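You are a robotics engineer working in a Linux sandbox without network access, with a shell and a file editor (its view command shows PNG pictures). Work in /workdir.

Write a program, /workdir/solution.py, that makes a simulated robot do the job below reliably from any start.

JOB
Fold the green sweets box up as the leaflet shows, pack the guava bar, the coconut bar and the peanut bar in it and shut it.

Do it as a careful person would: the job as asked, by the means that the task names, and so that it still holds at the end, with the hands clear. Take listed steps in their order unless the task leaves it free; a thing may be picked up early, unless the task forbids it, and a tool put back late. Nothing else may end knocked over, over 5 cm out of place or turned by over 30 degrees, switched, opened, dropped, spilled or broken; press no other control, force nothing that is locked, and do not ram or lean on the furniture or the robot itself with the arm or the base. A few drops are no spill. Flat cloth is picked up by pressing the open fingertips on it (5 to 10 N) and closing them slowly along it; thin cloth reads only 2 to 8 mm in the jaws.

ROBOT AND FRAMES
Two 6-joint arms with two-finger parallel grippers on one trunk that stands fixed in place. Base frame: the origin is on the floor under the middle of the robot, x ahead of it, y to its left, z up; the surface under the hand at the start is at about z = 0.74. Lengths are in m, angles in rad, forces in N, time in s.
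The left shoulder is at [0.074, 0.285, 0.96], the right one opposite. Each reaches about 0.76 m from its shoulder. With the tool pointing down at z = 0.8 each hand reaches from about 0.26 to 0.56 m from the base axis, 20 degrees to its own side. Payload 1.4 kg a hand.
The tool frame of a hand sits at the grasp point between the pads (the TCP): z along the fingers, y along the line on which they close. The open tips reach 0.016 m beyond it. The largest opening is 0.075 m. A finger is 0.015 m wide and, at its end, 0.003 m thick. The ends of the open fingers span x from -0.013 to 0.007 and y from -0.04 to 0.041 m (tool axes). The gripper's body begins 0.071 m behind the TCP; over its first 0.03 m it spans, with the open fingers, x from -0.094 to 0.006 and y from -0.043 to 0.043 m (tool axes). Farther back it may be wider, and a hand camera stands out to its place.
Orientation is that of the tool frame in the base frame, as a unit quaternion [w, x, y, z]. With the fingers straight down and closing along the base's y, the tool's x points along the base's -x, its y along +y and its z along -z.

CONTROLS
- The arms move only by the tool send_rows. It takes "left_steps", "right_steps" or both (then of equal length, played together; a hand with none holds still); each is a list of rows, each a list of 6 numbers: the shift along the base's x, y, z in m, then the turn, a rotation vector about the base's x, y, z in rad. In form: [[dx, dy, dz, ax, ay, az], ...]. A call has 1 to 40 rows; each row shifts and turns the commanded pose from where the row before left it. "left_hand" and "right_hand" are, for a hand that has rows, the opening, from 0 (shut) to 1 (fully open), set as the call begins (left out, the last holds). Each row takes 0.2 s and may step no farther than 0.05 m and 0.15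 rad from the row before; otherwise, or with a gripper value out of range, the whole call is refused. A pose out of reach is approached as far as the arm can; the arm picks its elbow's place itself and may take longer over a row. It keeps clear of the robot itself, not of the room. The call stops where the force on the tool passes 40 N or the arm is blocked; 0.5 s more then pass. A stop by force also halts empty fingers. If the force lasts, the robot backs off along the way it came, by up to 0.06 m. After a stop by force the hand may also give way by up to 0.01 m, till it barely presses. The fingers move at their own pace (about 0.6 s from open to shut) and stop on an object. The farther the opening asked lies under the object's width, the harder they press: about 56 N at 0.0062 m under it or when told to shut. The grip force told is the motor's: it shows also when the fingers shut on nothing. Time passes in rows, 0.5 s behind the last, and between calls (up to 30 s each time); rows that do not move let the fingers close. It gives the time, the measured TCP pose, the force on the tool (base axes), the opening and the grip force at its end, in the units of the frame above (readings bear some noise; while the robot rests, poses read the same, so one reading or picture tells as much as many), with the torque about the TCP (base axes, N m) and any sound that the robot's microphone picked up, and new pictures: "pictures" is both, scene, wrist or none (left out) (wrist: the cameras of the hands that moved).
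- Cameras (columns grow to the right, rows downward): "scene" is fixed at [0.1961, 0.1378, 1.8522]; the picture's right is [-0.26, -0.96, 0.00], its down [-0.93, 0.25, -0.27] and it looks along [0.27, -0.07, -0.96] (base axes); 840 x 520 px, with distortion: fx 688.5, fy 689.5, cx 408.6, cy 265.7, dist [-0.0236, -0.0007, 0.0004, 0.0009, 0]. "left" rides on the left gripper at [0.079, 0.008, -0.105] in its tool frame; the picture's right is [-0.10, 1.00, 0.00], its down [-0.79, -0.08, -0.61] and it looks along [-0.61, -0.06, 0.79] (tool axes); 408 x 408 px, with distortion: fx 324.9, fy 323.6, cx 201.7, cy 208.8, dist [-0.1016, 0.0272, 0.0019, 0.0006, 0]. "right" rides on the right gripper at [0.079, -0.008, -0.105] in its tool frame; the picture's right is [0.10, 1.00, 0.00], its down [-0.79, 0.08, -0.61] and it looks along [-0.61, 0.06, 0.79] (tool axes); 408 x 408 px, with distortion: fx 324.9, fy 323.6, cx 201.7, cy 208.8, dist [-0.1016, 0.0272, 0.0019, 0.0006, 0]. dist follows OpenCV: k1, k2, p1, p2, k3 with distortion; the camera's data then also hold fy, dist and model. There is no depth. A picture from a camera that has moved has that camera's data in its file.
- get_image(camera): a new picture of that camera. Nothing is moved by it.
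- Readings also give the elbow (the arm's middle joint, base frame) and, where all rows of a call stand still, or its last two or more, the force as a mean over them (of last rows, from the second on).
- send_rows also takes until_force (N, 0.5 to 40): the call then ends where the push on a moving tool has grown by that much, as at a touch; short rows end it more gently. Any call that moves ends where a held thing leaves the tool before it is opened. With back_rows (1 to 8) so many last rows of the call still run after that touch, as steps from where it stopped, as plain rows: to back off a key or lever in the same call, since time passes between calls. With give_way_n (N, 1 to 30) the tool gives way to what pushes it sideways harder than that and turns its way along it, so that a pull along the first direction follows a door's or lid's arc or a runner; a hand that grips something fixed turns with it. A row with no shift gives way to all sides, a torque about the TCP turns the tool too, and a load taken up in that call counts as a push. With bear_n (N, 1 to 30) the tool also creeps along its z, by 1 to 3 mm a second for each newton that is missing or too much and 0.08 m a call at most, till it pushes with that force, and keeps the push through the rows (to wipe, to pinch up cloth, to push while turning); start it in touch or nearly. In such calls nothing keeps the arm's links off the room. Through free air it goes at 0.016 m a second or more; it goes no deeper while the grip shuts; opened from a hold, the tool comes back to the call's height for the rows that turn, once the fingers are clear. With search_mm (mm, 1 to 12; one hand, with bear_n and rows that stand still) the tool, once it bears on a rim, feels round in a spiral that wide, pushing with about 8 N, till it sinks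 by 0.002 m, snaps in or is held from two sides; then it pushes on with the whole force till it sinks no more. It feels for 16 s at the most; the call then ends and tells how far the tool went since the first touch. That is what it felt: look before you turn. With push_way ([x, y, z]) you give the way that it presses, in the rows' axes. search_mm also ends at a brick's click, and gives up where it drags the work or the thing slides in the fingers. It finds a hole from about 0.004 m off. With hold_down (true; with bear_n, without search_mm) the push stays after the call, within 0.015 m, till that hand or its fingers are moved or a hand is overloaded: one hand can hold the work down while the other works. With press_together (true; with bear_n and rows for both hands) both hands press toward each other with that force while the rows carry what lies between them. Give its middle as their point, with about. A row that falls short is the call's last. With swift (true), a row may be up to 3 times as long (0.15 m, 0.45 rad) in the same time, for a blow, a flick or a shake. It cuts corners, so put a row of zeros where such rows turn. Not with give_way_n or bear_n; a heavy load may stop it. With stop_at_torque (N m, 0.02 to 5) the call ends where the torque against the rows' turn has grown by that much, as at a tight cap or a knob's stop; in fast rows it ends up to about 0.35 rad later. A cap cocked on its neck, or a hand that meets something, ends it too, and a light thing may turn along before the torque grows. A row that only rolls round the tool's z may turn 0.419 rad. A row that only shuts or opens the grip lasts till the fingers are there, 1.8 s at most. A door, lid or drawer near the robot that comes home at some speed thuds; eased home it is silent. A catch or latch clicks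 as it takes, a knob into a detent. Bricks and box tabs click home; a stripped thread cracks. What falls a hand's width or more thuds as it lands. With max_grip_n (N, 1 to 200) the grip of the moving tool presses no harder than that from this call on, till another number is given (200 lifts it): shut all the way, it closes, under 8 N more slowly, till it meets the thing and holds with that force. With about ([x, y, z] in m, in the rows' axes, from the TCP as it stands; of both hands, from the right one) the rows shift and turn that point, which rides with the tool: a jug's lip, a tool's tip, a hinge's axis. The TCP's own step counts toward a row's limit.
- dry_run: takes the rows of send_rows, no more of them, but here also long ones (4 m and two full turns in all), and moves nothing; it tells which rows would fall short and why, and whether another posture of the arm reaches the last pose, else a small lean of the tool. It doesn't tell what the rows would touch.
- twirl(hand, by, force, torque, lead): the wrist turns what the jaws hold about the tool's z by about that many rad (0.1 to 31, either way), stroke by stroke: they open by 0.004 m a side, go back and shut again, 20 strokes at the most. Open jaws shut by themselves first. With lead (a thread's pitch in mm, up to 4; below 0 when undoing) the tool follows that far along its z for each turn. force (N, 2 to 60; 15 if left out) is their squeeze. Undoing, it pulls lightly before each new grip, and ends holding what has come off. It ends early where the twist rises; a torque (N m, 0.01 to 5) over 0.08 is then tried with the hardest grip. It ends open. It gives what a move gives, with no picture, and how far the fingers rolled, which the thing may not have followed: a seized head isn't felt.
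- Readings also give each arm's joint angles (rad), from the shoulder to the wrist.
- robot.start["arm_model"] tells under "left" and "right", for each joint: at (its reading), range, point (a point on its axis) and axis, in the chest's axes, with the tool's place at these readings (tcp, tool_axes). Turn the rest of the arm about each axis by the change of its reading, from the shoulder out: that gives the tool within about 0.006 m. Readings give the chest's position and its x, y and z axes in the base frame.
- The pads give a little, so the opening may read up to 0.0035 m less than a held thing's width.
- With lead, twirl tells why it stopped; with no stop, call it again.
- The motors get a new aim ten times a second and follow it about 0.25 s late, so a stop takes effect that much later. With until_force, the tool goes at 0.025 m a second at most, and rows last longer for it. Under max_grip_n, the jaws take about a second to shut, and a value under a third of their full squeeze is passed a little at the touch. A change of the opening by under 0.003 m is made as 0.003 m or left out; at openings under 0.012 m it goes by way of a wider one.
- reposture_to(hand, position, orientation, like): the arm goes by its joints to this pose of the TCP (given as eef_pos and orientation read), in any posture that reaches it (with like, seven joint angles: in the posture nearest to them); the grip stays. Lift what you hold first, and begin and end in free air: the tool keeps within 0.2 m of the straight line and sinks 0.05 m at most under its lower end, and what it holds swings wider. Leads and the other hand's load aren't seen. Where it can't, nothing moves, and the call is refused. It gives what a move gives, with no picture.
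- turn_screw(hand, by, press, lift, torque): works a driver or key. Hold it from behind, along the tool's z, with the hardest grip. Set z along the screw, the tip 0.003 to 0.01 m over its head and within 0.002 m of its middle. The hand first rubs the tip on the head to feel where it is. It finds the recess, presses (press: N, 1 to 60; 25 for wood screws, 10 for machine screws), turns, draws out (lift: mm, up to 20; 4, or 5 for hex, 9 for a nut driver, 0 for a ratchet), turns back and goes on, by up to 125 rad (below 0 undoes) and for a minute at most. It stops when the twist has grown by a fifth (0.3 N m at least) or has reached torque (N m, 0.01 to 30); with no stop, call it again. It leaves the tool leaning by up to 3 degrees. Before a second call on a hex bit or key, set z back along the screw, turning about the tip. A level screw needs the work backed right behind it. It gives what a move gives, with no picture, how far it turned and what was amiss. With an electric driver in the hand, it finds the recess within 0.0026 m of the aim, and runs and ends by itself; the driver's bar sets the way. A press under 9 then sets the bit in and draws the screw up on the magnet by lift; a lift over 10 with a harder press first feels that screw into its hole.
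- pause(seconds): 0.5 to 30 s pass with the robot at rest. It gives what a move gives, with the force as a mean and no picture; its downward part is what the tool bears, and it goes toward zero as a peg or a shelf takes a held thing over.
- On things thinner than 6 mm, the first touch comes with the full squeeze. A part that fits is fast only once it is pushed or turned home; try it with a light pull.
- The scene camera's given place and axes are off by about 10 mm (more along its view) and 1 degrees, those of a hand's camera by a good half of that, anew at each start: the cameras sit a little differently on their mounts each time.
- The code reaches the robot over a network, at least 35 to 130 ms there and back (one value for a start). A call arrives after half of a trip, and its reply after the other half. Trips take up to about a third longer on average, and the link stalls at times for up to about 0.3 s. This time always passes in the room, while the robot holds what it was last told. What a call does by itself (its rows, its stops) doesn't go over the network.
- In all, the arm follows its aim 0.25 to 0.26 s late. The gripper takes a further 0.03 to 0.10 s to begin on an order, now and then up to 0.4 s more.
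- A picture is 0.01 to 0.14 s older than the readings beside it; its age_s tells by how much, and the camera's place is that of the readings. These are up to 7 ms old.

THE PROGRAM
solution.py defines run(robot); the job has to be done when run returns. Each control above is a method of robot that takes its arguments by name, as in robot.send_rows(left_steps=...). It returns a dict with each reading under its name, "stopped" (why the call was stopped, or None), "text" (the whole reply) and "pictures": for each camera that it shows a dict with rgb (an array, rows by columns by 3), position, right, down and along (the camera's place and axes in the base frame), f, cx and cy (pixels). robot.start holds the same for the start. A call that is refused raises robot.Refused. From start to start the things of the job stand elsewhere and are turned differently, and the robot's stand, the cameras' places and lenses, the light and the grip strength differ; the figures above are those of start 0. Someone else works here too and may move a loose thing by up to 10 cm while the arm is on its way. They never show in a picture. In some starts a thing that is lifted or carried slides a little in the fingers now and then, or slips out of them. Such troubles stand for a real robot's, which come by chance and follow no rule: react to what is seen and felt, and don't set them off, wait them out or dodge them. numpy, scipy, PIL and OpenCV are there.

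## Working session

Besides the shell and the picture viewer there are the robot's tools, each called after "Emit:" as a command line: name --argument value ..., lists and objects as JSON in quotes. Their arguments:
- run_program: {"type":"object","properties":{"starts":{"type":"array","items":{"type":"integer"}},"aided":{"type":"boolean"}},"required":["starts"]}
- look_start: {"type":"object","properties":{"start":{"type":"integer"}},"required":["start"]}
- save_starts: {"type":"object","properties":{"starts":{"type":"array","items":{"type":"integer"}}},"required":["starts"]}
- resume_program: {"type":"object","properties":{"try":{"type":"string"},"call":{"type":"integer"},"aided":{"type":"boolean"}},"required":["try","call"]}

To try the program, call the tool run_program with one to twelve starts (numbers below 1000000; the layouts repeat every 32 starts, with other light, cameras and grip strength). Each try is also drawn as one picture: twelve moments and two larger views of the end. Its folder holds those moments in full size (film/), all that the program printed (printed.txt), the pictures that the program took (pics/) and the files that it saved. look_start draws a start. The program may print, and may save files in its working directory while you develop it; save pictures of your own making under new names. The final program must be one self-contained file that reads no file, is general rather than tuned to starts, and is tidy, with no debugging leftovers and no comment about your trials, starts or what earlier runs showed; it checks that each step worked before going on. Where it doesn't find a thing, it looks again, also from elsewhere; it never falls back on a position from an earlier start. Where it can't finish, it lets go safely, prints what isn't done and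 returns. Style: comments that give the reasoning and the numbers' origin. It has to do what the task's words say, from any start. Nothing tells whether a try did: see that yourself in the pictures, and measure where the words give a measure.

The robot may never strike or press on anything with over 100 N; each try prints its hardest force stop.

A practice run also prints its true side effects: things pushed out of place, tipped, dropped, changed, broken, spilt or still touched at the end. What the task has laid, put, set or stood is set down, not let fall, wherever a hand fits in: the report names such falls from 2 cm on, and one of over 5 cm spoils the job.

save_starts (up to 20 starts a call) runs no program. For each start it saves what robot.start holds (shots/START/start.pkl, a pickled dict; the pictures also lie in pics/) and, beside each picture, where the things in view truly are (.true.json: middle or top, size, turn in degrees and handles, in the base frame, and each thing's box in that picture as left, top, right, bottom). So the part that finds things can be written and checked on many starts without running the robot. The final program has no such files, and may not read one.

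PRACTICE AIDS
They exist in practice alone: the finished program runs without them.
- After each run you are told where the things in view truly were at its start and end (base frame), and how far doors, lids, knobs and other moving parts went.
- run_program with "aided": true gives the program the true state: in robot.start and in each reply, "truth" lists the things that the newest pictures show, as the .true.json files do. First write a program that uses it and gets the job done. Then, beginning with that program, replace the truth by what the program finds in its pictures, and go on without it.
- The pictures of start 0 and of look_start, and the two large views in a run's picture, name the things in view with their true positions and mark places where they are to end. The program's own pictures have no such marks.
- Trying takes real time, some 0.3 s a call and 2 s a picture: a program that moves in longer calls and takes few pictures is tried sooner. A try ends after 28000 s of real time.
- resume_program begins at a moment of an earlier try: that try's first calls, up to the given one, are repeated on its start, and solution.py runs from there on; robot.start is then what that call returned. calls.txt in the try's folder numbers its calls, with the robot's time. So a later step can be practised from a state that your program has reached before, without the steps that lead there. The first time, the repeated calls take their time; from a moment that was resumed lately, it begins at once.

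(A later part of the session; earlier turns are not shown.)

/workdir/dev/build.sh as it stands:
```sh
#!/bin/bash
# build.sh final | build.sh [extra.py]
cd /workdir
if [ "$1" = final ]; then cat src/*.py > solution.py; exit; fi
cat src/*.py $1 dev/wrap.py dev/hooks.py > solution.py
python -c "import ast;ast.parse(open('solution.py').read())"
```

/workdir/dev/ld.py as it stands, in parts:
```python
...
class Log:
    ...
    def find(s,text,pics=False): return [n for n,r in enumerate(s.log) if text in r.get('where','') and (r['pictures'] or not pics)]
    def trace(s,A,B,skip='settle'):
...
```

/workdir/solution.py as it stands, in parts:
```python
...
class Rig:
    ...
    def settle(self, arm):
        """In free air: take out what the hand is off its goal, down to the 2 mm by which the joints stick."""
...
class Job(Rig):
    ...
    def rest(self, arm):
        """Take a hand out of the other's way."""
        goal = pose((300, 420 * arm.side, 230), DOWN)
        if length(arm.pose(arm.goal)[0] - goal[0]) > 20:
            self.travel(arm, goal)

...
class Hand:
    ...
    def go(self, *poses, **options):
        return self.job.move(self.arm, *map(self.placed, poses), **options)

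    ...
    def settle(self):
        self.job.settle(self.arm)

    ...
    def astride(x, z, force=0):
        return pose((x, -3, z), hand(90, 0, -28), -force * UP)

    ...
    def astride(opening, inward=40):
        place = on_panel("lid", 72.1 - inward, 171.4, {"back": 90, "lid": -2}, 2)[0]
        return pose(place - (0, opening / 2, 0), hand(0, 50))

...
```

```bash
cd /workdir; cat dev/ld.py | head -80; grep -n "Trouble" runs/088_start165/full.txt | head; cat src/20_arm.py
```

```text
import pickle,time,sys,re,glob,json,os
exec(''.join(open(f).read() for f in sorted(glob.glob('/workdir/src/*.py')))+'RESUME=None\n'+open('/workdir/dev/wrap.py').read())
def start(s): return pickle.load(open(f'/workdir/shots/{s}/start.pkl','rb'))
def overlay(view,box,camera=None,zoom=2,reach=3):
    camera=camera or view.camera
    im=cv2.resize(view.picture['rgb'][...,::-1],None,fx=zoom,fy=zoom,interpolation=cv2.INTER_CUBIC).copy()
    pts,out,panel,sc,miss=match_borders(view,view.tints,camera,box,reach)
    for p,m in zip(view.project(pts,camera),miss):
        cv2.circle(im,tuple(np.rint((p+.5)*zoom-.5).astype(int)),1,(255,255,0) if abs(m)<1.5 else (0,0,255),-1)
    return im
def sheet(ims,cols,out='/workdir/v/m.png'):
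    ims=list(ims); ims+=[np.zeros_like(ims[0])]*(-len(ims)%cols)
    cv2.imwrite(out,np.vstack([np.hstack(ims[i:i+cols]) for i in range(0,len(ims),cols)]))
class Log:
    def __init__(s,run): s.dir=sorted(glob.glob(f'/workdir/runs/{run}*'),key=len)[0]; s.log=pickle.load(open(s.dir+'/log.pkl','rb')); s.tap=Tap(None,s.log[:1])
    def job(s,n,after=False):
        j=Job(s.tap); r=s.log[n]; restore(j,r.get('after',r['state']) if after else r['state'],s.log)
        for a in j.arms: a.read(r)
        return j
    def views(s,n):
        j=s.job(n); r=_unpack(s.log[n]); return [View(a,r['pictures'][a.name]) for a in j.arms if a.name in r['pictures']]
    def truth(s,n): return Tap(None,s.log[:n+1])
    def find(s,text,pics=False): return [n for n,r in enumerate(s.log) if text in r.get('where','') and (r['pictures'] or not pics)]
    def trace(s,A,B,skip='settle'):
        f=lambda v:','.join('%.0f'%u for u in v); T=s.truth(A-1); last=dict(T.A); lb=None
        for n in range(A,min(B+1,len(s.log))):
            r=s.log[n]; T.note(r)
            if r['where'].startswith(skip) and n+1<len(s.log) and s.log[n+1]['where'].startswith(skip): continue
            j=s.job(n); b=j.box; t=[]; loc=lambda p:(p-b.place)@b.axes
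            for a in j.arms:
                if a.name+'_steps' in r['call'] and (np.abs(r['call'][a.name+'_steps']).max()>1e-5 or a.name+'_hand' in r['call']):
                    t+=[a.name[0].upper(),f(loc(a.pose()[0])),'g',f(loc(a.pose(a.goal)[0])),'F',f(np.array(r[a.name+'_ft_force'])@b.axes),'w%.0f'%a.width]
            for k in CREASES:
                if abs(T.A.get(k,0)-last.get(k,0))>2.5: last[k]=T.A[k]; t.append(f'{short(k)}{T.A[k]:.0f}')
            tr=T.T.get('green sweets box')
            if tr:
                now=np.r_[true_spot(T),tr['centre'][2]*1000-741,tr['tilt']]
                if lb is None or np.abs(wrap(now-lb)).max()>1.5: lb=now; t.append('box '+f(now))
            print(n,r['where'].split()[0],*t,'STOP' if r['stopped'] else '',r.get('heard') or '')
def bar_overlay(v,b,size=110,zoom=3):
    c=v.project(b.place); ims=[]
    for src in (v.picture['rgb'][...,::-1].copy(),cv2.cvtColor(((verdict(v,b.name).prod(2)+1)*127).astype(np.uint8),cv2.COLOR_GRAY2BGR)):
        im=cv2.warpAffine(src,np.array([[zoom,0,(size/2-c[0])*zoom],[0,zoom,(size/2-c[1])*zoom]]),(size*zoom,)*2,flags=cv2.INTER_CUBIC)
        for z,col in ((1,(255,0,0)),(-1,(0,200,0))):
            p=v.project((np.array([[1,1,z],[1,-1,z],[-1,-1,z],[-1,1,z]])*BAR/2)@b.axes.T+b.place)
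            cv2.polylines(im,[np.rint((p-c+size/2)*zoom).astype(np.int32)],True,col,1)
        ims.append(im)
    return np.hstack(ims)
14:Trouble on the way to fold a side wall: INJECTED stop, locked 0.
16:Trouble on the way to fold a side wall: something is in the left hand's way.
18:Trouble on the way to fold a side wall: something is in the left hand's way.
20:Trouble on the way to fold a side wall: something is in the left hand's way.
# ---------------------------------------------------------------- the arms

def picture_camera(picture):
    """The place and axes that the robot tells for a picture's camera."""
    axes = np.array([picture["right"], picture["down"], picture["along"]]).T
    return vec(*picture["position"]) * 1000 - TABLE * UP, Rotation.from_matrix(axes).as_matrix()


class Arm:
    """One arm's kinematics, with the errors between its motors' readings and its real pose.

    A pose is (middle between the fingertips, tool axes). Calibration fills in `errors`.
    """

    JOINTS = [0, 1, 3, 4, 5, 6]     # the third of the seven readings is no joint on this robot
    FRICTION = vec(4, 14, 10, 6, 9, 8) / 1000       # rad by which a joint trails its command in free air
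    STIFFNESS = vec(80, 80, 80, 10, 10, 10) * 1000  # N mm per rad, from pressing on the table
    SAG = vec(0, 2, 1, 12, 6, 0) / 1000             # rad per N m by which the links give beyond the motors
    SPARE = 0.07                                    # rad kept from each joint's end, to lead and press with
    TIP = 16                                        # from the TCP to the fingertips

    def __init__(self, name, start):
        model, chest = start["arm_model"][name], vec(*start["chest position"])
        self.name = name
        self.side = 1 if name == "left" else -1     # the sign of its shoulder's y
        self.zero = np.array(model["at"])[self.JOINTS]
        self.limits = np.array(model["range"])[self.JOINTS].T + [[self.SPARE], [-self.SPARE]]
        self.points = (np.array(model["point"])[self.JOINTS] + chest) * 1000 - TABLE * UP
        self.axes = unit(np.array(model["axis"])[self.JOINTS])
        self.skew = cross(np.eye(3), self.axes[:, None])
        self.tool = Rotation.from_matrix(np.array(model["tool_axes"]).T).as_matrix()
        self.tip = (np.array(model["tcp"]) + chest) * 1000 - TABLE * UP + self.tool[:, 2] * self.TIP
        self.errors = np.zeros((3, 6))              # the camera's shift and turn; the joints' offsets; their sag
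        self.table_colour = None                    # as this arm's camera sees it
        self.carries = None                         # the bar in its fingers
        self.read(start)
        self.forget_command()
        place, tool = self.chain(self.q)[:2]
        camera = picture_camera(start["pictures"][name])
        self.bracket = tool.T @ (camera[0] - place), tool.T @ camera[1]

    def read(self, reply):
        self.q = np.array(reply[self.name + "_joint angles"])[self.JOINTS]
        self.width = reply[self.name + "_gripper_width"] * 1000
        self.grip = reply[self.name + "_grip_force"]

    def forget_command(self):
        self.command = self.q.copy()                # what the motors were last told
        self.goal = self.q.copy()                   # where they were meant to get by that
        self.lead = np.zeros(6)                     # the share of the command that beats friction
        self.push = np.zeros(6)                     # the force and torque that the fingertips are to exert

    def chain(self, q):
        """Fingertips, tool axes, and each joint's point and axis of an ideal arm; q may be a stack."""
        angle = (q - self.zero)[..., None, None]
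        steps = np.eye(3) + np.sin(angle) * self.skew + (1 - np.cos(angle)) * (self.skew @ self.skew)
        rotation, shift, points, axes = np.broadcast_to(np.eye(3), (*q.shape[:-1], 3, 3)), 0, [], []
        for j in range(6):
            points.append(rotation @ self.points[j] + shift)
            axes.append(rotation @ self.axes[j])
            rotation = rotation @ steps[..., j, :, :]
            shift = points[j] - rotation @ self.points[j]
        return rotation @ self.tip + shift, rotation @ self.tool, np.stack(points, -2), np.stack(axes, -2)

    def weight(self, q):
        """Torque (N m) of the arm's own weight at each joint, from rough link masses (kg)."""
        place, tool, points, axes = self.chain(q)
        masses = vec(0, 1.2, 1.0, 0.4, 0.35, 0.6)[:, None]
        middles = points.copy()
        middles[..., 1:3, :] = (points[..., 1:3, :] + points[..., 2:4, :]) / 2
        middles[..., 3:5, :] = points[..., 4:6, :]
        middles[..., 5, :] = place + tool @ vec(-44, 0, -116)
        beyond = np.triu(np.ones((6, 6)))
        lever = beyond @ (masses * middles) - beyond @ masses * points
        return (cross(lever, -9.81 * UP) * axes).sum(-1) / 1000

    def real(self, q):
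        return self.chain(q + self.errors[1] + (self.SAG + self.errors[2]) * self.weight(q))

    def pose(self, q=None):
        return self.real(self.q if q is None else q)[:2]

    def mount(self):
        """The camera's place and axes in the tool's frame, from the fingertips."""
        place, axes = self.bracket
        return place + axes @ self.errors[0, :3], axes @ turn(self.errors[0, 3:])

    def camera(self, q):
        (place, tool), (shift, axes) = self.pose(q), self.mount()
        return place + tool @ shift, tool @ axes

    def jacobian(self, q):
        place, tool, points, axes = self.real(q)
        return place, tool, np.vstack([cross(axes, place - points).T, axes.T])

    def solve(self, pose, q=None, give=15):
        """The readings near q at which the hand really has this pose; None if there are none.

        Where a joint comes to its end, the fingertips still go to their place, and the hand may be
        turned by up to `give` degrees from what was asked.
        """
        if q is None:
            plane = heading(pose[0] - self.points[0])
            q = vec(np.radians(plane), 0.5, 1.4, 1.0, 1.57, np.radians(plane - hand_angles(pose[1])[0]))
        low, high = self.limits
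        weights = vec(1, 1, 1, 25, 25, 25)
        q = np.clip(q, low, high)
        for _ in range(30):
            place, tool, jacobian = self.jacobian(q)
            miss = np.r_[pose[0] - place, turn_of(pose[1] @ tool.T)]
            free = np.ones(6, bool)
            for _ in range(3):
                part = jacobian * weights[:, None] * free
                step = np.linalg.solve(part.T @ part + np.eye(6), part.T @ (miss * weights))
                stuck = ((q <= low) & (step < 0)) | ((q >= high) & (step > 0))
                if not stuck.any():
                    break
                free &= ~stuck
            size = np.abs(step).max()
            q = np.clip(q + step * min(1, 0.4 / (size + 1e-9)), low, high)
            if size < 0.002:
                return q if length(miss[:3]) < 3 and np.degrees(length(miss[3:])) < give + 0.3 else None
        return None

    def advance(self, q, push):
        """The row that takes the command on to these readings and this push."""
        before = self.chain(self.command)
        # Friction is met by leading each joint in the way that it is going.
        self.lead = np.clip(self.lead + 1.5 * (q - self.goal), -self.FRICTION, self.FRICTION)
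        bend = self.jacobian(q)[2].T @ push / self.STIFFNESS if push.any() else 0
        self.goal, self.push = q, push
        self.command = np.clip(q + self.lead + bend, *(self.limits + [[-0.8 * self.SPARE], [0.8 * self.SPARE]]))
        after = self.chain(self.command)
        shift = after[0] - before[0] - (after[1] - before[1])[:, 2] * self.TIP
        return np.r_[shift / 1000, turn_of(after[1] @ before[1].T)]
```

```bash
cd /workdir; dev/x <<'E'
L=Log('088_start165')
ns=L.find('fold_side')
print(ns[:3],len(L.log))
n0=[n for n in ns if L.log[n]['call'].get('right_hand',L.log[n]['call'].get('left_hand'))==22/75]
print(n0)
L.trace(n0[0]-2,n0[0]+48,skip='zzz')
E
```

```text
[217, 218, 219] 285
[228]
226 roll_over:25 R 63,-2,35 g 64,-8,29 F 3,-0,5 w36 RI44 box 407,-5,-92,0,0  
227 fold_side:15 R 66,4,18 g 72,-3,10 F -2,1,2 w36 RI53  
228 fold_side:17 R 72,5,19 g 79,-3,12 F -2,3,2 w23 RFE91 RT88 RI77  
229 ease:2  
230 release:2 R 72,5,18 g 72,5,19 F -2,1,-0 w47 RI66  
231 draw_back:3 R 82,-20,73 g 73,-18,74 F -1,2,-1 w47 RO64 RT67 RI45  
232 draw_back:3 R 83,-46,129 g 74,-41,130 F -0,1,-1 w47 RT56 RI39  
233 rest:4 R 415,-126,227 g 405,-118,230 F -1,-3,-2 w47  
234 settle:11 R 408,-120,228 g 405,-118,230 F -0,-1,-1 w47  
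235 settle:11 R 406,-118,230 g 405,-118,230 F -1,-2,-1 w47  
236 ease:2  
237 release:2 L -109,-6,7 g -93,17,27 F -1,-0,8 w26 B84 box 405,-11,-89,0,0  
238 draw_back:3 L -139,-68,33 g -103,-14,78 F 1,1,-2 w26 B80 box 391,0,-85,0,0  
239 draw_back:3 L -148,-99,83 g -113,-45,129 F -0,0,-0 w26  
240 rest:4 L -472,-158,186 g -435,-102,230 F 1,-1,-1 w26 RO49  
241 look:10 L -262,-143,148 g -229,-86,190 F 0,2,0 w75 R 223,-92,191 g 223,-94,190 F 0,2,0 w75  
242 pinch:3 L -158,-98,95 g -119,-43,143 F -1,0,1 w45  
243 pinch:4 L -145,-66,48 g -106,-11,93 F -1,-2,1 w45  
244 pinch:4 L -144,-65,48 g -106,-11,93 F -0,0,1 w45  
245 ease:2  
246 release:2 R 227,-86,191 g 227,-88,190 F 0,1,0 w75  
247 rest:4 R 411,-121,229 g 407,-122,230 F -1,-1,-1 w75  
248 settle:11 R 409,-123,230 g 407,-122,230 F -1,-2,-1 w75  
249 ease:2  
250 release:2 L -144,-65,48 g -106,-11,93 F -1,-1,1 w59  
251 draw_back:3 L -154,-90,103 g -116,-37,147 F 1,1,-1 w59  
252 draw_back:3 L -164,-115,158 g -126,-62,201 F 0,0,-2 w59  
253 rest:4 L -470,-111,183 g -430,-57,230 F -0,-0,-0 w59  
254 look:10 L -279,-126,146 g -238,-72,190 F -0,2,0 w75 R 213,-106,192 g 213,-107,190 F 1,2,0 w75  
255 pinch:3 L -158,-98,94 g -119,-41,144 F -2,0,2 w45  
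256 pinch:4 L -146,-65,47 g -106,-10,94 F -0,-2,1 w45  
257 pinch:4 L -146,-64,46 g -106,-10,94 F -0,2,-0 w45  
258 ease:2  
259 release:2 R 213,-108,192 g 213,-108,190 F 0,2,0 w75  
260 rest:4 R 408,-123,230 g 407,-124,230 F -2,-3,-1 w75  
261 ease:2  
262 release:2 L -145,-65,46 g -106,-10,94 F -0,0,-1 w59  
263 draw_back:3 L -154,-89,105 g -116,-35,148 F -1,0,-2 w59  
264 draw_back:3 L -164,-113,159 g -126,-60,202 F -2,-0,-2 w59  
265 rest:4 L -467,-109,184 g -430,-56,230 F -0,-1,-0 w59  
266 look:10 L -277,-125,147 g -239,-71,190 F 0,1,1 w75 R 212,-107,193 g 213,-108,190 F -0,1,1 w75  
267 pinch:3 L -158,-101,92 g -119,-43,143 F -1,0,1 w45  
268 pinch:4 L -143,-66,47 g -106,-12,93 F 0,-0,1 w45  
269 pinch:4 L -143,-65,47 g -106,-12,93 F 1,0,0 w45  
270 ease:2  
271 release:2 R 212,-108,192 g 213,-107,190 F 0,0,1 w75  
272 rest:4 R 409,-124,228 g 408,-123,230 F -0,-1,-1 w75  
273 ease:2  
274 release:2 L -143,-65,47 g -106,-12,93 F -0,-1,1 w59  
275 draw_back:3 L -152,-89,106 g -116,-37,147 F 2,1,-0 w59  
276 draw_back:3 L -163,-116,157 g -126,-62,200 F -1,1,-2 w59  
```

```bash
cd /workdir; dev/e <<'E'
rep('''        worker.go(astride(79, height), opening=0, max_grip_n=45, wait=6)        # a limit makes the jaws shut gently
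''','''        worker.go(astride(79, height), opening=0, max_grip_n=200, wait=4)
''')
rep('''    def settle(self, arm):
        """In free air: take out what the hand is off its goal, down to the 2 mm by which the joints stick."""
''','''    def settle(self, arm, most=20):
        """In free air: take out what the hand is off its goal, down to the 2 mm by which the joints stick."""
''')
rep('''            if distance > 20:
''','''            if distance > most:
''')
rep('''        # A hand that pinches a panel goes last, or the light box may come along with the other; else the lower one.
        # A stop leaves the command up to 10 mm off, hence the settling.
''','''        def go_aside(arm):
            """A stop may leave the command off by as much as the hand was pressing, which is taken out there."""
            self.rest(arm)
            self.settle(arm, most=100)

        # A hand that pinches a panel goes last, or the light box may come along with the other; else the lower one.
''')
rep('''(ease, release, draw_back, draw_back, self.rest, self.settle)''','''(ease, release, draw_back, draw_back, go_aside)''')
E
dev/build.sh final; awk 'length>120' solution.py | wc -l; python -m pyflakes solution.py 2>&1 | head; head -20 solution.py; tail -5 solution.py; cp solution.py bak/final_089.py; cp -r src bak/src_089
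```

```text
0
python3.13: No module named pyflakes
"""Fold the green sweets box up as its leaflet shows, pack the three bars in it, and shut it.

The leaflet's order: the front and back walls go up; their four ears go in; each side wall goes up, over
the ears and down inside till its tabs click into the floor; the lid's wings and tuck flap go in; the lid
goes down. The bars are packed while the box stands open.

The arms are soft and read their poses a few degrees wrong. So the flat blank, whose size is known, first
serves to calibrate them. From then on a model of the box, with all its creases, is fitted to the hand
cameras' pictures before and after each step, and a step is repeated till it is seen to be done.

Lengths are in mm, forces in N and angles in degrees (the joints' in rad). z counts from the table's top.
"""

import re
from contextlib import suppress
from functools import cached_property
from typing import NamedTuple

import cv2
import numpy as np
        except Trouble as trouble:
            job.withdraw()
            print(f"Stopped: {trouble}. Not done: {'; '.join(what for what, _ in steps[number:])}.")
            return
    print("The box is folded, packed and shut.")
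```

Emit:
run_program --starts '[212,213,214,215,216,217,218,219,220,221,222,223]'

```text
start 212: the program ran to its end; ended at 1198 s after 554 calls; force stops 0; side effects: none; picture: runs/089_start212/film.png
truly, at the start (base frame, m): green sweets box middle [0.443, -0.073, 0.741], turned -145.0 degrees; guava bar middle [0.396, 0.278, 0.748], turned 142.0 degrees; green sweets box inside top [0.445, -0.077, 0.743], turned -145.0 degrees; coconut bar middle [0.444, -0.359, 0.748], turned 152.0 degrees; peanut bar middle [0.647, 0.157, 0.748], turned -88.0 degrees; green sweets box front wall middle [0.393, -0.002, 0.741], turned to 0.0 degrees (shut 90.0, open 0.0); green sweets box left front ear middle [0.479, 0.058, 0.741], turned to -0.0 degrees (shut 90.0, open 0.0); green sweets box right inner wall middle [0.292, -0.179, 0.741], turned to 0.0 degrees (shut 90.0, open 0.0); green sweets box right wall top middle [0.32, -0.159, 0.741], turned to 0.0 degrees (shut 90.0, open 0.0); green sweets box right front ear middle [0.307, -0.063, 0.741], turned to -0.0 degrees (shut 90.0, open 0.0); green sweets box right outer wall middle [0.349, -0.139, 0.741], turned to -0.0 degrees (shut 90.0, open 0.0); green sweets box right back ear middle [0.407, -0.204, 0.741], turned to 0.0 degrees (shut 90.0, open 0.0); green sweets box left outer wall middle [0.537, -0.007, 0.741], turned to -0.0 degrees (shut 90.0, open 0.0); green sweets box right lid wing middle [0.465, -0.271, 0.741], turned to 0.0 degrees (shut 90.0, open 0.0); green sweets box back wall middle [0.494, -0.146, 0.741], turned to -0.0 degrees (shut 90.0, open 0.0); green sweets box left wall top middle [0.566, 0.013, 0.741], turned to 0.0 degrees (shut 90.0, open 0.0)
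truly, at the end (base frame, m): green sweets box middle [0.414, -0.023, 0.741], turned -92.0 degrees; green sweets box right wall top middle [0.41, -0.103, 0.805], turned to 81.6 degrees (shut 90.0, open 0.0); green sweets box left wall top middle [0.417, 0.057, 0.805], turned to 80.1 degrees (shut 90.0, open 0.0); green sweets box left lid wing middle [0.417, 0.049, 0.781], turned to 89.1 degrees (shut 90.0, open 0.0); green sweets box right lid wing middle [0.411, -0.095, 0.781], turned to 89.3 degrees (shut 90.0, open 0.0); green sweets box left outer wall middle [0.417, 0.06, 0.773], turned to 89.6 degrees (shut 90.0, open 0.0); green sweets box right outer wall middle [0.41, -0.106, 0.773], turned to 89.6 degrees (shut 90.0, open 0.0); green sweets box left inner wall middle [0.416, 0.053, 0.775], turned to 99.1 degrees (shut 90.0, open 0.0); green sweets box right inner wall middle [0.411, -0.099, 0.775], turned to 97.6 degrees (shut 90.0, open 0.0); green sweets box lid middle [0.414, -0.023, 0.804], turned to 89.3 degrees (shut 90.0, open 0.0); green sweets box tuck flap middle [0.36, -0.021, 0.776], turned to 90.3 degrees (shut 90.0, open 0.0); green sweets box front wall middle [0.357, -0.021, 0.773], turned to 89.4 degrees (shut 90.0, open 0.0); green sweets box back wall middle [0.469, -0.025, 0.773], turned to 90.9 degrees (shut 90.0, open 0.0)
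truly, parts that move: green sweets box front wall turns from 90 (shut) to 0 (open) degrees: 0 at the start, 0 to 151.4 on the way, 89.4 at the end; green sweets box left front ear turns from 90 (shut) to 0 (open) degrees: -0 at the start, -39.9 to 172 on the way, 89.5 at the end; green sweets box right inner wall turns from 90 (shut) to 0 (open) degrees: 0 at the start, 0 to 105 on the way, 97.6 at the end; green sweets box right wall top turns from 90 (shut) to 0 (open) degrees: 0 at the start, 0 to 99.2 on the way, 81.6 at the end; green sweets box right front ear turns from 90 (shut) to 0 (open) degrees: -0 at the start, -39.9 to 172 on the way, 89.5 at the end; green sweets box right outer wall turns from 90 (shut) to 0 (open) degrees: -0 at the start, -0.1 to 90.4 on the way, 89.6 at the end; green sweets box right back ear turns from 90 (shut) to 0 (open) degrees: 0 at the start, -20.8 to 157.6 on the way, 89.5 at the end; green sweets box left outer wall turns from 90 (shut) to 0 (open) degrees: -0 at the start, -0.1 to 90.4 on the way, 89.6 at the end
The box is folded, packed and shut.

start 213: the program ran to its end; ended at 1220 s after 523 calls; force stops 0; side effects: none; picture: runs/089_start213/film.png
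truly, at the start (base frame, m): green sweets box middle [0.401, -0.271, 0.741], turned -36.0 degrees; guava bar middle [0.295, 0.026, 0.748], turned -142.0 degrees; green sweets box inside top [0.403, -0.268, 0.743], turned -36.0 degrees; coconut bar middle [0.431, -0.466, 0.748], turned 173.0 degrees; peanut bar middle [0.39, 0.193, 0.748], turned -109.0 degrees; green sweets box left front ear middle [0.265, -0.28, 0.741], turned to -0.0 degrees (shut 90.0, open 0.0); green sweets box left inner wall middle [0.251, -0.164, 0.741], turned to 0.0 degrees (shut 90.0, open 0.0); green sweets box left back ear middle [0.366, -0.14, 0.741], turned to 0.0 degrees (shut 90.0, open 0.0); green sweets box left lid wing middle [0.426, -0.074, 0.741], turned to 0.0 degrees (shut 90.0, open 0.0); green sweets box front wall middle [0.349, -0.342, 0.741], turned to 0.0 degrees (shut 90.0, open 0.0); green sweets box left wall top middle [0.279, -0.184, 0.741], turned to 0.0 degrees (shut 90.0, open 0.0); green sweets box left outer wall middle [0.307, -0.204, 0.741], turned to -0.0 degrees (shut 90.0, open 0.0); green sweets box right front ear middle [0.435, -0.403, 0.741], turned to -0.0 degrees (shut 90.0, open 0.0); green sweets box lid middle [0.503, -0.13, 0.741], turned to -0.0 degrees (shut 90.0, open 0.0); green sweets box back wall middle [0.452, -0.2, 0.741], turned to -0.0 degrees (shut 90.0, open 0.0); green sweets box right outer wall middle [0.494, -0.339, 0.741], turned to -0.0 degrees (shut 90.0, open 0.0)
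truly, at the end (base frame, m): green sweets box middle [0.368, -0.063, 0.741], turned -90.0 degrees; green sweets box right wall top middle [0.368, -0.143, 0.805], turned to 80.7 degrees (shut 90.0, open 0.0); green sweets box left wall top middle [0.368, 0.018, 0.805], turned to 80.7 degrees (shut 90.0, open 0.0); green sweets box right outer wall middle [0.368, -0.146, 0.773], turned to 89.6 degrees (shut 90.0, open 0.0); green sweets box left outer wall middle [0.368, 0.021, 0.773], turned to 89.6 degrees (shut 90.0, open 0.0); green sweets box right lid wing middle [0.369, -0.135, 0.779], turned to 89.6 degrees (shut 90.0, open 0.0); green sweets box left lid wing middle [0.369, 0.01, 0.779], turned to 89.1 degrees (shut 90.0, open 0.0); green sweets box right inner wall middle [0.368, -0.139, 0.775], turned to 98.6 degrees (shut 90.0, open 0.0); green sweets box left inner wall middle [0.368, 0.014, 0.775], turned to 98.5 degrees (shut 90.0, open 0.0); green sweets box lid middle [0.369, -0.063, 0.802], turned to 91.3 degrees (shut 90.0, open 0.0); green sweets box front wall middle [0.311, -0.063, 0.773], turned to 89.2 degrees (shut 90.0, open 0.0); green sweets box tuck flap middle [0.314, -0.063, 0.772], turned to 88.3 degrees (shut 90.0, open 0.0); green sweets box back wall middle [0.424, -0.063, 0.773], turned to 91.1 degrees (shut 90.0, open 0.0); leaflet middle [0.706, 0.212, 0.873], turned -107.0 degrees
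truly, parts that move: green sweets box left front ear turns from 90 (shut) to 0 (open) degrees: -0 at the start, -47.1 to 170.8 on the way, 89.5 at the end; green sweets box left inner wall turns from 90 (shut) to 0 (open) degrees: 0 at the start, -0.1 to 110.4 on the way, 98.5 at the end; green sweets box left back ear turns from 90 (shut) to 0 (open) degrees: 0 at the start, -22.6 to 164.3 on the way, 89.5 at the end; green sweets box left lid wing turns from 90 (shut) to 0 (open) degrees: 0 at the start, 0 to 166 on the way, 89.1 at the end; green sweets box front wall turns from 90 (shut) to 0 (open) degrees: 0 at the start, 0 to 153.2 on the way, 89.2 at the end; green sweets box left wall top turns from 90 (shut) to 0 (open) degrees: 0 at the start, 0 to 99.3 on the way, 80.7 at the end; green sweets box left outer wall turns from 90 (shut) to 0 (open) degrees: -0 at the start, -0.1 to 90.4 on the way, 89.6 at the end; green sweets box right front ear turns from 90 (shut) to 0 (open) degrees: -0 at the start, -47.1 to 172 on the way, 89.5 at the end
The box is folded, packed and shut.

start 214: the program ran to its end; ended at 1199 s after 544 calls; force stops 0; side effects: none; picture: runs/089_start214/film.png
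truly, at the start (base frame, m): green sweets box middle [0.448, 0.076, 0.741], turned 170.0 degrees; guava bar middle [0.451, 0.253, 0.748], turned -19.0 degrees; green sweets box inside top [0.447, 0.072, 0.743], turned 170.0 degrees; coconut bar middle [0.563, -0.205, 0.748], turned 164.0 degrees; peanut bar middle [0.46, 0.421, 0.748], turned 161.0 degrees; green sweets box right front ear middle [0.36, 0.18, 0.741], turned to -0.0 degrees (shut 90.0, open 0.0); green sweets box front wall middle [0.464, 0.162, 0.741], turned to 0.0 degrees (shut 90.0, open 0.0); green sweets box right outer wall middle [0.335, 0.097, 0.741], turned to -0.0 degrees (shut 90.0, open 0.0); green sweets box right wall top middle [0.301, 0.103, 0.741], turned to -0.0 degrees (shut 90.0, open 0.0); green sweets box right lid wing middle [0.323, -0.079, 0.741], turned to 0.0 degrees (shut 90.0, open 0.0); green sweets box right inner wall middle [0.267, 0.109, 0.741], turned to -0.0 degrees (shut 90.0, open 0.0); green sweets box right back ear middle [0.329, 0.01, 0.741], turned to 0.0 degrees (shut 90.0, open 0.0); green sweets box lid middle [0.417, -0.095, 0.741], turned to -0.0 degrees (shut 90.0, open 0.0); green sweets box back wall middle [0.432, -0.011, 0.741], turned to -0.0 degrees (shut 90.0, open 0.0); green sweets box tuck flap middle [0.402, -0.177, 0.741], turned to -0.0 degrees (shut 90.0, open 0.0); green sweets box left front ear middle [0.567, 0.143, 0.741], turned to -0.0 degrees (shut 90.0, open 0.0)
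truly, at the end (base frame, m): green sweets box left wall top middle [0.406, 0.063, 0.805], turned to 80.5 degrees (shut 90.0, open 0.0); green sweets box right wall top middle [0.415, -0.097, 0.805], turned to 80.9 degrees (shut 90.0, open 0.0); green sweets box left outer wall middle [0.406, 0.066, 0.773], turned to 89.6 degrees (shut 90.0, open 0.0); green sweets box left lid wing middle [0.407, 0.054, 0.779], turned to 91.5 degrees (shut 90.0, open 0.0); green sweets box left inner wall middle [0.406, 0.059, 0.775], turned to 98.8 degrees (shut 90.0, open 0.0); green sweets box right outer wall middle [0.415, -0.101, 0.773], turned to 89.6 degrees (shut 90.0, open 0.0); green sweets box right lid wing middle [0.415, -0.089, 0.779], turned to 90.0 degrees (shut 90.0, open 0.0); green sweets box right inner wall middle [0.415, -0.094, 0.775], turned to 98.4 degrees (shut 90.0, open 0.0); green sweets box lid middle [0.411, -0.017, 0.802], turned to 91.3 degrees (shut 90.0, open 0.0); green sweets box front wall middle [0.353, -0.021, 0.773], turned to 89.3 degrees (shut 90.0, open 0.0); green sweets box tuck flap middle [0.356, -0.02, 0.772], turned to 88.3 degrees (shut 90.0, open 0.0); green sweets box back wall middle [0.466, -0.014, 0.773], turned to 91.1 degrees (shut 90.0, open 0.0); leaflet middle [0.668, 0.413, 0.873], turned -97.0 degrees
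truly, parts that move: green sweets box right front ear turns from 90 (shut) to 0 (open) degrees: -0 at the start, -33.3 to 172 on the way, 89.5 at the end; green sweets box front wall turns from 90 (shut) to 0 (open) degrees: 0 at the start, 0 to 149.7 on the way, 89.3 at the end; green sweets box right outer wall turns from 90 (shut) to 0 (open) degrees: -0 at the start, -9.6 to 90.4 on the way, 89.6 at the end; green sweets box right wall top turns from 90 (shut) to 0 (open) degrees: -0 at the start, -0.1 to 99.2 on the way, 80.9 at the end; green sweets box right lid wing turns from 90 (shut) to 0 (open) degrees: 0 at the start, -2.3 to 165.7 on the way, 90 at the end; green sweets box right inner wall turns from 90 (shut) to 0 (open) degrees: -0 at the start, -0 to 109.4 on the way, 98.4 at the end; green sweets box right back ear turns from 90 (shut) to 0 (open) degrees: 0 at the start, -19.5 to 160.1 on the way, 89.5 at the end; green sweets box lid turns from 90 (shut) to 0 (open) degrees: -0 at the start, -13.3 to 91.3 on the way, 91.3 at the end
The box is folded, packed and shut.

start 215: the program ran to its end; ended at 1126 s after 503 calls; force stops 0; side effects: none; picture: runs/089_start215/film.png
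truly, at the start (base frame, m): green sweets box middle [0.42, 0.0, 0.741], turned -149.0 degrees; guava bar middle [0.359, 0.366, 0.748], turned 167.0 degrees; green sweets box inside top [0.422, -0.003, 0.743], turned -149.0 degrees; coconut bar middle [0.366, -0.32, 0.748], turned 66.0 degrees; peanut bar middle [0.359, 0.221, 0.748], turned 78.0 degrees; green sweets box right wall top middle [0.291, -0.077, 0.741], turned to 0.0 degrees (shut 90.0, open 0.0); green sweets box right inner wall middle [0.262, -0.095, 0.741], turned to 0.0 degrees (shut 90.0, open 0.0); green sweets box right outer wall middle [0.321, -0.059, 0.741], turned to -0.0 degrees (shut 90.0, open 0.0); green sweets box right front ear middle [0.285, 0.02, 0.741], turned to -0.0 degrees (shut 90.0, open 0.0); green sweets box right back ear middle [0.374, -0.128, 0.741], turned to 0.0 degrees (shut 90.0, open 0.0); green sweets box front wall middle [0.375, 0.075, 0.741], turned to 0.0 degrees (shut 90.0, open 0.0); green sweets box back wall middle [0.465, -0.076, 0.741], turned to -0.0 degrees (shut 90.0, open 0.0); green sweets box right lid wing middle [0.428, -0.199, 0.741], turned to 0.0 degrees (shut 90.0, open 0.0); green sweets box left front ear middle [0.465, 0.128, 0.741], turned to -0.0 degrees (shut 90.0, open 0.0); green sweets box lid middle [0.51, -0.15, 0.741], turned to -0.0 degrees (shut 90.0, open 0.0); green sweets box left outer wall middle [0.518, 0.059, 0.741], turned to -0.0 degrees (shut 90.0, open 0.0)
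truly, at the end (base frame, m): green sweets box right wall top middle [0.397, -0.097, 0.805], turned to 80.9 degrees (shut 90.0, open 0.0); green sweets box left wall top middle [0.408, 0.063, 0.805], turned to 81.0 degrees (shut 90.0, open 0.0); green sweets box right outer wall middle [0.397, -0.1, 0.773], turned to 89.6 degrees (shut 90.0, open 0.0); green sweets box left outer wall middle [0.408, 0.067, 0.773], turned to 89.6 degrees (shut 90.0, open 0.0); green sweets box left lid wing middle [0.408, 0.056, 0.779], turned to 89.1 degrees (shut 90.0, open 0.0); green sweets box right lid wing middle [0.399, -0.089, 0.779], turned to 89.1 degrees (shut 90.0, open 0.0); green sweets box right inner wall middle [0.397, -0.093, 0.775], turned to 98.4 degrees (shut 90.0, open 0.0); green sweets box left inner wall middle [0.408, 0.06, 0.775], turned to 98.3 degrees (shut 90.0, open 0.0); green sweets box lid middle [0.403, -0.017, 0.802], turned to 91.2 degrees (shut 90.0, open 0.0); green sweets box front wall middle [0.346, -0.013, 0.773], turned to 89.2 degrees (shut 90.0, open 0.0); green sweets box tuck flap middle [0.349, -0.013, 0.772], turned to 88.4 degrees (shut 90.0, open 0.0); green sweets box back wall middle [0.458, -0.02, 0.773], turned to 91.2 degrees (shut 90.0, open 0.0)
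truly, parts that move: green sweets box right wall top turns from 90 (shut) to 0 (open) degrees: 0 at the start, 0 to 99 on the way, 80.9 at the end; green sweets box right inner wall turns from 90 (shut) to 0 (open) degrees: 0 at the start, 0 to 105.1 on the way, 98.4 at the end; green sweets box right outer wall turns from 90 (shut) to 0 (open) degrees: -0 at the start, -0.1 to 90.5 on the way, 89.6 at the end; green sweets box right front ear turns from 90 (shut) to 0 (open) degrees: -0 at the start, -46.4 to 172 on the way, 89.5 at the end; green sweets box right back ear turns from 90 (shut) to 0 (open) degrees: 0 at the start, -19.9 to 159.1 on the way, 89.5 at the end; green sweets box front wall turns from 90 (shut) to 0 (open) degrees: 0 at the start, 0 to 153.1 on the way, 89.2 at the end; green sweets box back wall turns from 90 (shut) to 0 (open) degrees: -0 at the start, -0.1 to 145.2 on the way, 91.2 at the end; green sweets box right lid wing turns from 90 (shut) to 0 (open) degrees: 0 at the start, -1.5 to 166.8 on the way, 89.1 at the end
The box is folded, packed and shut.

start 216: the program ran to its end; ended at 1136 s after 498 calls; force stops 0; side effects: none; picture: runs/089_start216/film.png
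truly, at the start (base frame, m): green sweets box middle [0.451, -0.041, 0.741], turned -147.0 degrees; guava bar middle [0.328, 0.247, 0.748], turned 72.0 degrees; green sweets box inside top [0.453, -0.044, 0.743], turned -147.0 degrees; coconut bar middle [0.287, -0.346, 0.748], turned 122.0 degrees; peanut bar middle [0.524, 0.349, 0.748], turned 8.0 degrees; green sweets box right wall top middle [0.325, -0.123, 0.741], turned to 0.0 degrees (shut 90.0, open 0.0); green sweets box right outer wall middle [0.355, -0.104, 0.741], turned to -0.0 degrees (shut 90.0, open 0.0); green sweets box right inner wall middle [0.297, -0.142, 0.741], turned to 0.0 degrees (shut 90.0, open 0.0); green sweets box right front ear middle [0.315, -0.026, 0.741], turned to -0.0 degrees (shut 90.0, open 0.0); green sweets box right back ear middle [0.411, -0.171, 0.741], turned to 0.0 degrees (shut 90.0, open 0.0); green sweets box front wall middle [0.402, 0.033, 0.741], turned to 0.0 degrees (shut 90.0, open 0.0); green sweets box back wall middle [0.499, -0.114, 0.741], turned to -0.0 degrees (shut 90.0, open 0.0); green sweets box right lid wing middle [0.467, -0.239, 0.741], turned to 0.0 degrees (shut 90.0, open 0.0); green sweets box lid middle [0.547, -0.186, 0.741], turned to -0.0 degrees (shut 90.0, open 0.0); green sweets box left front ear middle [0.491, 0.09, 0.741], turned to -0.0 degrees (shut 90.0, open 0.0); green sweets box left outer wall middle [0.547, 0.023, 0.741], turned to -0.0 degrees (shut 90.0, open 0.0)
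truly, at the end (base frame, m): green sweets box right wall top middle [0.396, -0.074, 0.805], turned to 80.7 degrees (shut 90.0, open 0.0); green sweets box left wall top middle [0.391, 0.086, 0.805], turned to 81.2 degrees (shut 90.0, open 0.0); green sweets box right outer wall middle [0.396, -0.078, 0.773], turned to 89.6 degrees (shut 90.0, open 0.0); green sweets box left outer wall middle [0.391, 0.089, 0.773], turned to 89.6 degrees (shut 90.0, open 0.0); green sweets box right lid wing middle [0.397, -0.066, 0.779], turned to 90.7 degrees (shut 90.0, open 0.0); green sweets box right inner wall middle [0.396, -0.071, 0.775], turned to 98.5 degrees (shut 90.0, open 0.0); green sweets box left lid wing middle [0.392, 0.078, 0.779], turned to 89.1 degrees (shut 90.0, open 0.0); green sweets box left inner wall middle [0.391, 0.082, 0.775], turned to 98.0 degrees (shut 90.0, open 0.0); green sweets box lid middle [0.394, 0.006, 0.802], turned to 91.3 degrees (shut 90.0, open 0.0); green sweets box front wall middle [0.337, 0.004, 0.773], turned to 89.3 degrees (shut 90.0, open 0.0); green sweets box tuck flap middle [0.34, 0.004, 0.772], turned to 88.3 degrees (shut 90.0, open 0.0); green sweets box back wall middle [0.449, 0.008, 0.773], turned to 91.1 degrees (shut 90.0, open 0.0); leaflet middle [0.695, 0.35, 0.873], turned -89.0 degrees
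truly, parts that move: green sweets box right wall top turns from 90 (shut) to 0 (open) degrees: 0 at the start, -0.1 to 99 on the way, 80.7 at the end; green sweets box right outer wall turns from 90 (shut) to 0 (open) degrees: -0 at the start, -0.1 to 90.5 on the way, 89.6 at the end; green sweets box right inner wall turns from 90 (shut) to 0 (open) degrees: 0 at the start, 0 to 111.2 on the way, 98.5 at the end; green sweets box right front ear turns from 90 (shut) to 0 (open) degrees: -0 at the start, -46.9 to 172 on the way, 89.5 at the end; green sweets box right back ear turns from 90 (shut) to 0 (open) degrees: 0 at the start, -18.6 to 162.9 on the way, 89.5 at the end; green sweets box front wall turns from 90 (shut) to 0 (open) degrees: 0 at the start, 0 to 153.3 on the way, 89.3 at the end; green sweets box back wall turns from 90 (shut) to 0 (open) degrees: -0 at the start, -0.1 to 144.7 on the way, 91.1 at the end; green sweets box right lid wing turns from 90 (shut) to 0 (open) degrees: 0 at the start, -1.1 to 166.9 on the way, 90.7 at the end
The box is folded, packed and shut.

start 217: the program ran to its end; ended at 1246 s after 556 calls; force stops 0; side effects: none; picture: runs/089_start217/film.png
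truly, at the start (base frame, m): green sweets box middle [0.466, -0.078, 0.741], turned 154.0 degrees; guava bar middle [0.493, 0.378, 0.748], turned -41.0 degrees; green sweets box inside top [0.464, -0.082, 0.743], turned 154.0 degrees; coconut bar middle [0.6, -0.365, 0.748], turned -114.0 degrees; peanut bar middle [0.471, 0.245, 0.748], turned 170.0 degrees; green sweets box right lid wing middle [0.303, -0.193, 0.741], turned to 0.0 degrees (shut 90.0, open 0.0); green sweets box right back ear middle [0.334, -0.109, 0.741], turned to 0.0 degrees (shut 90.0, open 0.0); green sweets box lid middle [0.389, -0.235, 0.741], turned to -0.0 degrees (shut 90.0, open 0.0); green sweets box back wall middle [0.427, -0.157, 0.741], turned to -0.0 degrees (shut 90.0, open 0.0); green sweets box tuck flap middle [0.352, -0.309, 0.741], turned to -0.0 degrees (shut 90.0, open 0.0); green sweets box right outer wall middle [0.363, -0.027, 0.741], turned to -0.0 degrees (shut 90.0, open 0.0); green sweets box right wall top middle [0.332, -0.012, 0.741], turned to -0.0 degrees (shut 90.0, open 0.0); green sweets box left lid wing middle [0.474, -0.277, 0.741], turned to 0.0 degrees (shut 90.0, open 0.0); green sweets box left back ear middle [0.522, -0.203, 0.741], turned to 0.0 degrees (shut 90.0, open 0.0); green sweets box right inner wall middle [0.301, 0.003, 0.741], turned to -0.0 degrees (shut 90.0, open 0.0); green sweets box right front ear middle [0.411, 0.046, 0.741], turned to -0.0 degrees (shut 90.0, open 0.0)
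truly, at the end (base frame, m): green sweets box right wall top middle [0.38, -0.1, 0.805], turned to 80.7 degrees (shut 90.0, open 0.0); green sweets box left wall top middle [0.396, 0.06, 0.805], turned to 80.3 degrees (shut 90.0, open 0.0); green sweets box right outer wall middle [0.38, -0.103, 0.773], turned to 89.6 degrees (shut 90.0, open 0.0); green sweets box right lid wing middle [0.381, -0.092, 0.78], turned to 89.1 degrees (shut 90.0, open 0.0); green sweets box right inner wall middle [0.38, -0.096, 0.775], turned to 98.6 degrees (shut 90.0, open 0.0); green sweets box left lid wing middle [0.396, 0.051, 0.78], turned to 90.3 degrees (shut 90.0, open 0.0); green sweets box left outer wall middle [0.396, 0.063, 0.773], turned to 89.6 degrees (shut 90.0, open 0.0); green sweets box left inner wall middle [0.396, 0.056, 0.775], turned to 99.0 degrees (shut 90.0, open 0.0); green sweets box lid middle [0.388, -0.02, 0.803], turned to 90.5 degrees (shut 90.0, open 0.0); green sweets box tuck flap middle [0.334, -0.015, 0.774], turned to 89.1 degrees (shut 90.0, open 0.0); green sweets box front wall middle [0.331, -0.014, 0.773], turned to 89.3 degrees (shut 90.0, open 0.0); green sweets box back wall middle [0.444, -0.026, 0.773], turned to 91.0 degrees (shut 90.0, open 0.0)
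truly, parts that move: green sweets box right lid wing turns from 90 (shut) to 0 (open) degrees: 0 at the start, -0.9 to 166.8 on the way, 89.1 at the end; green sweets box right back ear turns from 90 (shut) to 0 (open) degrees: 0 at the start, -22.9 to 161.2 on the way, 89.5 at the end; green sweets box lid turns from 90 (shut) to 0 (open) degrees: -0 at the start, -15.8 to 91.4 on the way, 90.5 at the end; green sweets box back wall turns from 90 (shut) to 0 (open) degrees: -0 at the start, -0.2 to 146.4 on the way, 91 at the end; green sweets box tuck flap turns from 90 (shut) to 0 (open) degrees: -0 at the start, -0 to 132.2 on the way, 89.1 at the end; green sweets box right outer wall turns from 90 (shut) to 0 (open) degrees: -0 at the start, -1 to 90.4 on the way, 89.6 at the end; green sweets box right wall top turns from 90 (shut) to 0 (open) degrees: -0 at the start, -0 to 99.2 on the way, 80.7 at the end; green sweets box left lid wing turns from 90 (shut) to 0 (open) degrees: 0 at the start, -1.5 to 166.1 on the way, 90.3 at the end
Trouble on the way to fold a side wall: a hand was stopped on its way.
The box is folded, packed and shut.

start 218: the program ran to its end; ended at 1116 s after 508 calls; force stops 0; side effects: none; picture: runs/089_start218/film.png
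truly, at the start (base frame, m): green sweets box middle [0.419, -0.05, 0.741], turned -79.0 degrees; guava bar middle [0.477, 0.248, 0.748], turned 17.0 degrees; green sweets box inside top [0.423, -0.05, 0.743], turned -79.0 degrees; coconut bar middle [0.468, -0.431, 0.748], turned -12.0 degrees; peanut bar middle [0.613, 0.249, 0.748], turned -141.0 degrees; green sweets box left inner wall middle [0.385, 0.131, 0.741], turned to 0.0 degrees (shut 90.0, open 0.0); green sweets box left wall top middle [0.391, 0.097, 0.741], turned to 0.0 degrees (shut 90.0, open 0.0); green sweets box left outer wall middle [0.398, 0.063, 0.741], turned to -0.0 degrees (shut 90.0, open 0.0); green sweets box left front ear middle [0.314, 0.037, 0.741], turned to -0.0 degrees (shut 90.0, open 0.0); green sweets box left back ear middle [0.485, 0.069, 0.741], turned to 0.0 degrees (shut 90.0, open 0.0); green sweets box left lid wing middle [0.573, 0.076, 0.741], turned to 0.0 degrees (shut 90.0, open 0.0); green sweets box front wall middle [0.333, -0.067, 0.741], turned to 0.0 degrees (shut 90.0, open 0.0); green sweets box back wall middle [0.506, -0.034, 0.741], turned to -0.0 degrees (shut 90.0, open 0.0); green sweets box lid middle [0.59, -0.018, 0.741], turned to -0.0 degrees (shut 90.0, open 0.0); green sweets box right inner wall middle [0.453, -0.231, 0.741], turned to 0.0 degrees (shut 90.0, open 0.0); green sweets box right front ear middle [0.353, -0.17, 0.741], turned to -0.0 degrees (shut 90.0, open 0.0)
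truly, at the end (base frame, m): green sweets box right wall top middle [0.412, -0.111, 0.805], turned to 80.8 degrees (shut 90.0, open 0.0); green sweets box left wall top middle [0.415, 0.049, 0.805], turned to 80.7 degrees (shut 90.0, open 0.0); green sweets box right outer wall middle [0.412, -0.114, 0.773], turned to 89.6 degrees (shut 90.0, open 0.0); green sweets box right lid wing middle [0.413, -0.103, 0.779], turned to 89.1 degrees (shut 90.0, open 0.0); green sweets box left outer wall middle [0.416, 0.053, 0.773], turned to 89.6 degrees (shut 90.0, open 0.0); green sweets box right inner wall middle [0.412, -0.107, 0.775], turned to 98.5 degrees (shut 90.0, open 0.0); green sweets box left lid wing middle [0.416, 0.042, 0.779], turned to 89.1 degrees (shut 90.0, open 0.0); green sweets box left inner wall middle [0.415, 0.046, 0.775], turned to 98.6 degrees (shut 90.0, open 0.0); green sweets box lid middle [0.414, -0.031, 0.802], turned to 91.3 degrees (shut 90.0, open 0.0); green sweets box front wall middle [0.357, -0.029, 0.773], turned to 89.3 degrees (shut 90.0, open 0.0); green sweets box tuck flap middle [0.36, -0.029, 0.772], turned to 88.3 degrees (shut 90.0, open 0.0); green sweets box back wall middle [0.469, -0.032, 0.773], turned to 91.1 degrees (shut 90.0, open 0.0)
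truly, parts that move: green sweets box left inner wall turns from 90 (shut) to 0 (open) degrees: 0 at the start, 0 to 109.7 on the way, 98.6 at the end; green sweets box left wall top turns from 90 (shut) to 0 (open) degrees: 0 at the start, 0 to 99.2 on the way, 80.7 at the end; green sweets box left outer wall turns from 90 (shut) to 0 (open) degrees: -0 at the start, -0.4 to 90.4 on the way, 89.6 at the end; green sweets box left front ear turns from 90 (shut) to 0 (open) degrees: -0 at the start, -38.7 to 170.5 on the way, 89.5 at the end; green sweets box left back ear turns from 90 (shut) to 0 (open) degrees: 0 at the start, -20.9 to 161 on the way, 89.5 at the end; green sweets box left lid wing turns from 90 (shut) to 0 (open) degrees: 0 at the start, -1.4 to 167.5 on the way, 89.1 at the end; green sweets box front wall turns from 90 (shut) to 0 (open) degrees: 0 at the start, 0 to 151.1 on the way, 89.3 at the end; green sweets box back wall turns from 90 (shut) to 0 (open) degrees: -0 at the start, -0.2 to 145.6 on the way, 91.1 at the end
The box is folded, packed and shut.

start 219: the program ran to its end; ended at 1091 s after 501 calls; force stops 0; side effects: none; picture: runs/089_start219/film.png
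truly, at the start (base frame, m): green sweets box middle [0.48, -0.034, 0.741], turned 164.0 degrees; guava bar middle [0.42, 0.273, 0.748], turned 74.0 degrees; green sweets box inside top [0.479, -0.038, 0.743], turned 164.0 degrees; coconut bar middle [0.414, -0.363, 0.748], turned -17.0 degrees; peanut bar middle [0.594, 0.249, 0.748], turned 51.0 degrees; green sweets box right back ear middle [0.355, -0.089, 0.741], turned to 0.0 degrees (shut 90.0, open 0.0); green sweets box right lid wing middle [0.34, -0.177, 0.741], turned to 0.0 degrees (shut 90.0, open 0.0); green sweets box right inner wall middle [0.303, 0.016, 0.741], turned to -0.0 degrees (shut 90.0, open 0.0); green sweets box right front ear middle [0.402, 0.078, 0.741], turned to -0.0 degrees (shut 90.0, open 0.0); green sweets box right wall top middle [0.335, 0.006, 0.741], turned to -0.0 degrees (shut 90.0, open 0.0); green sweets box right outer wall middle [0.369, -0.003, 0.741], turned to -0.0 degrees (shut 90.0, open 0.0); green sweets box back wall middle [0.456, -0.119, 0.741], turned to -0.0 degrees (shut 90.0, open 0.0); green sweets box lid middle [0.432, -0.202, 0.741], turned to -0.0 degrees (shut 90.0, open 0.0); green sweets box tuck flap middle [0.41, -0.282, 0.741], turned to -0.0 degrees (shut 90.0, open 0.0); green sweets box front wall middle [0.504, 0.05, 0.741], turned to 0.0 degrees (shut 90.0, open 0.0); green sweets box left lid wing middle [0.524, -0.229, 0.741], turned to 0.0 degrees (shut 90.0, open 0.0)
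truly, at the end (base frame, m): green sweets box left wall top middle [0.403, 0.061, 0.805], turned to 80.9 degrees (shut 90.0, open 0.0); green sweets box right wall top middle [0.4, -0.1, 0.805], turned to 80.7 degrees (shut 90.0, open 0.0); green sweets box left outer wall middle [0.403, 0.064, 0.773], turned to 89.6 degrees (shut 90.0, open 0.0); green sweets box left lid wing middle [0.403, 0.053, 0.779], turned to 89.1 degrees (shut 90.0, open 0.0); green sweets box right outer wall middle [0.4, -0.103, 0.773], turned to 89.6 degrees (shut 90.0, open 0.0); green sweets box right lid wing middle [0.401, -0.092, 0.779], turned to 89.1 degrees (shut 90.0, open 0.0); green sweets box left inner wall middle [0.403, 0.057, 0.775], turned to 98.3 degrees (shut 90.0, open 0.0); green sweets box right inner wall middle [0.4, -0.096, 0.775], turned to 98.6 degrees (shut 90.0, open 0.0); green sweets box lid middle [0.402, -0.02, 0.802], turned to 91.2 degrees (shut 90.0, open 0.0); green sweets box front wall middle [0.345, -0.019, 0.773], turned to 89.2 degrees (shut 90.0, open 0.0); green sweets box tuck flap middle [0.348, -0.019, 0.772], turned to 88.4 degrees (shut 90.0, open 0.0); green sweets box back wall middle [0.457, -0.02, 0.773], turned to 91.2 degrees (shut 90.0, open 0.0)
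truly, parts that move: green sweets box right back ear turns from 90 (shut) to 0 (open) degrees: 0 at the start, -21.3 to 160.8 on the way, 89.5 at the end; green sweets box right lid wing turns from 90 (shut) to 0 (open) degrees: 0 at the start, -1.1 to 166 on the way, 89.1 at the end; green sweets box right inner wall turns from 90 (shut) to 0 (open) degrees: -0 at the start, -0 to 112.2 on the way, 98.6 at the end; green sweets box right front ear turns from 90 (shut) to 0 (open) degrees: -0 at the start, -48 to 172 on the way, 89.5 at the end; green sweets box right wall top turns from 90 (shut) to 0 (open) degrees: -0 at the start, -0 to 98.8 on the way, 80.7 at the end; green sweets box right outer wall turns from 90 (shut) to 0 (open) degrees: -0 at the start, -1.2 to 90.4 on the way, 89.6 at the end; green sweets box back wall turns from 90 (shut) to 0 (open) degrees: -0 at the start, -0.2 to 145.8 on the way, 91.2 at the end; green sweets box lid turns from 90 (shut) to 0 (open) degrees: -0 at the start, -15 to 91.2 on the way, 91.2 at the end
The box is folded, packed and shut.

start 220: the program ran to its end; ended at 1138 s after 525 calls; force stops 0; side effects: none; picture: runs/089_start220/film.png
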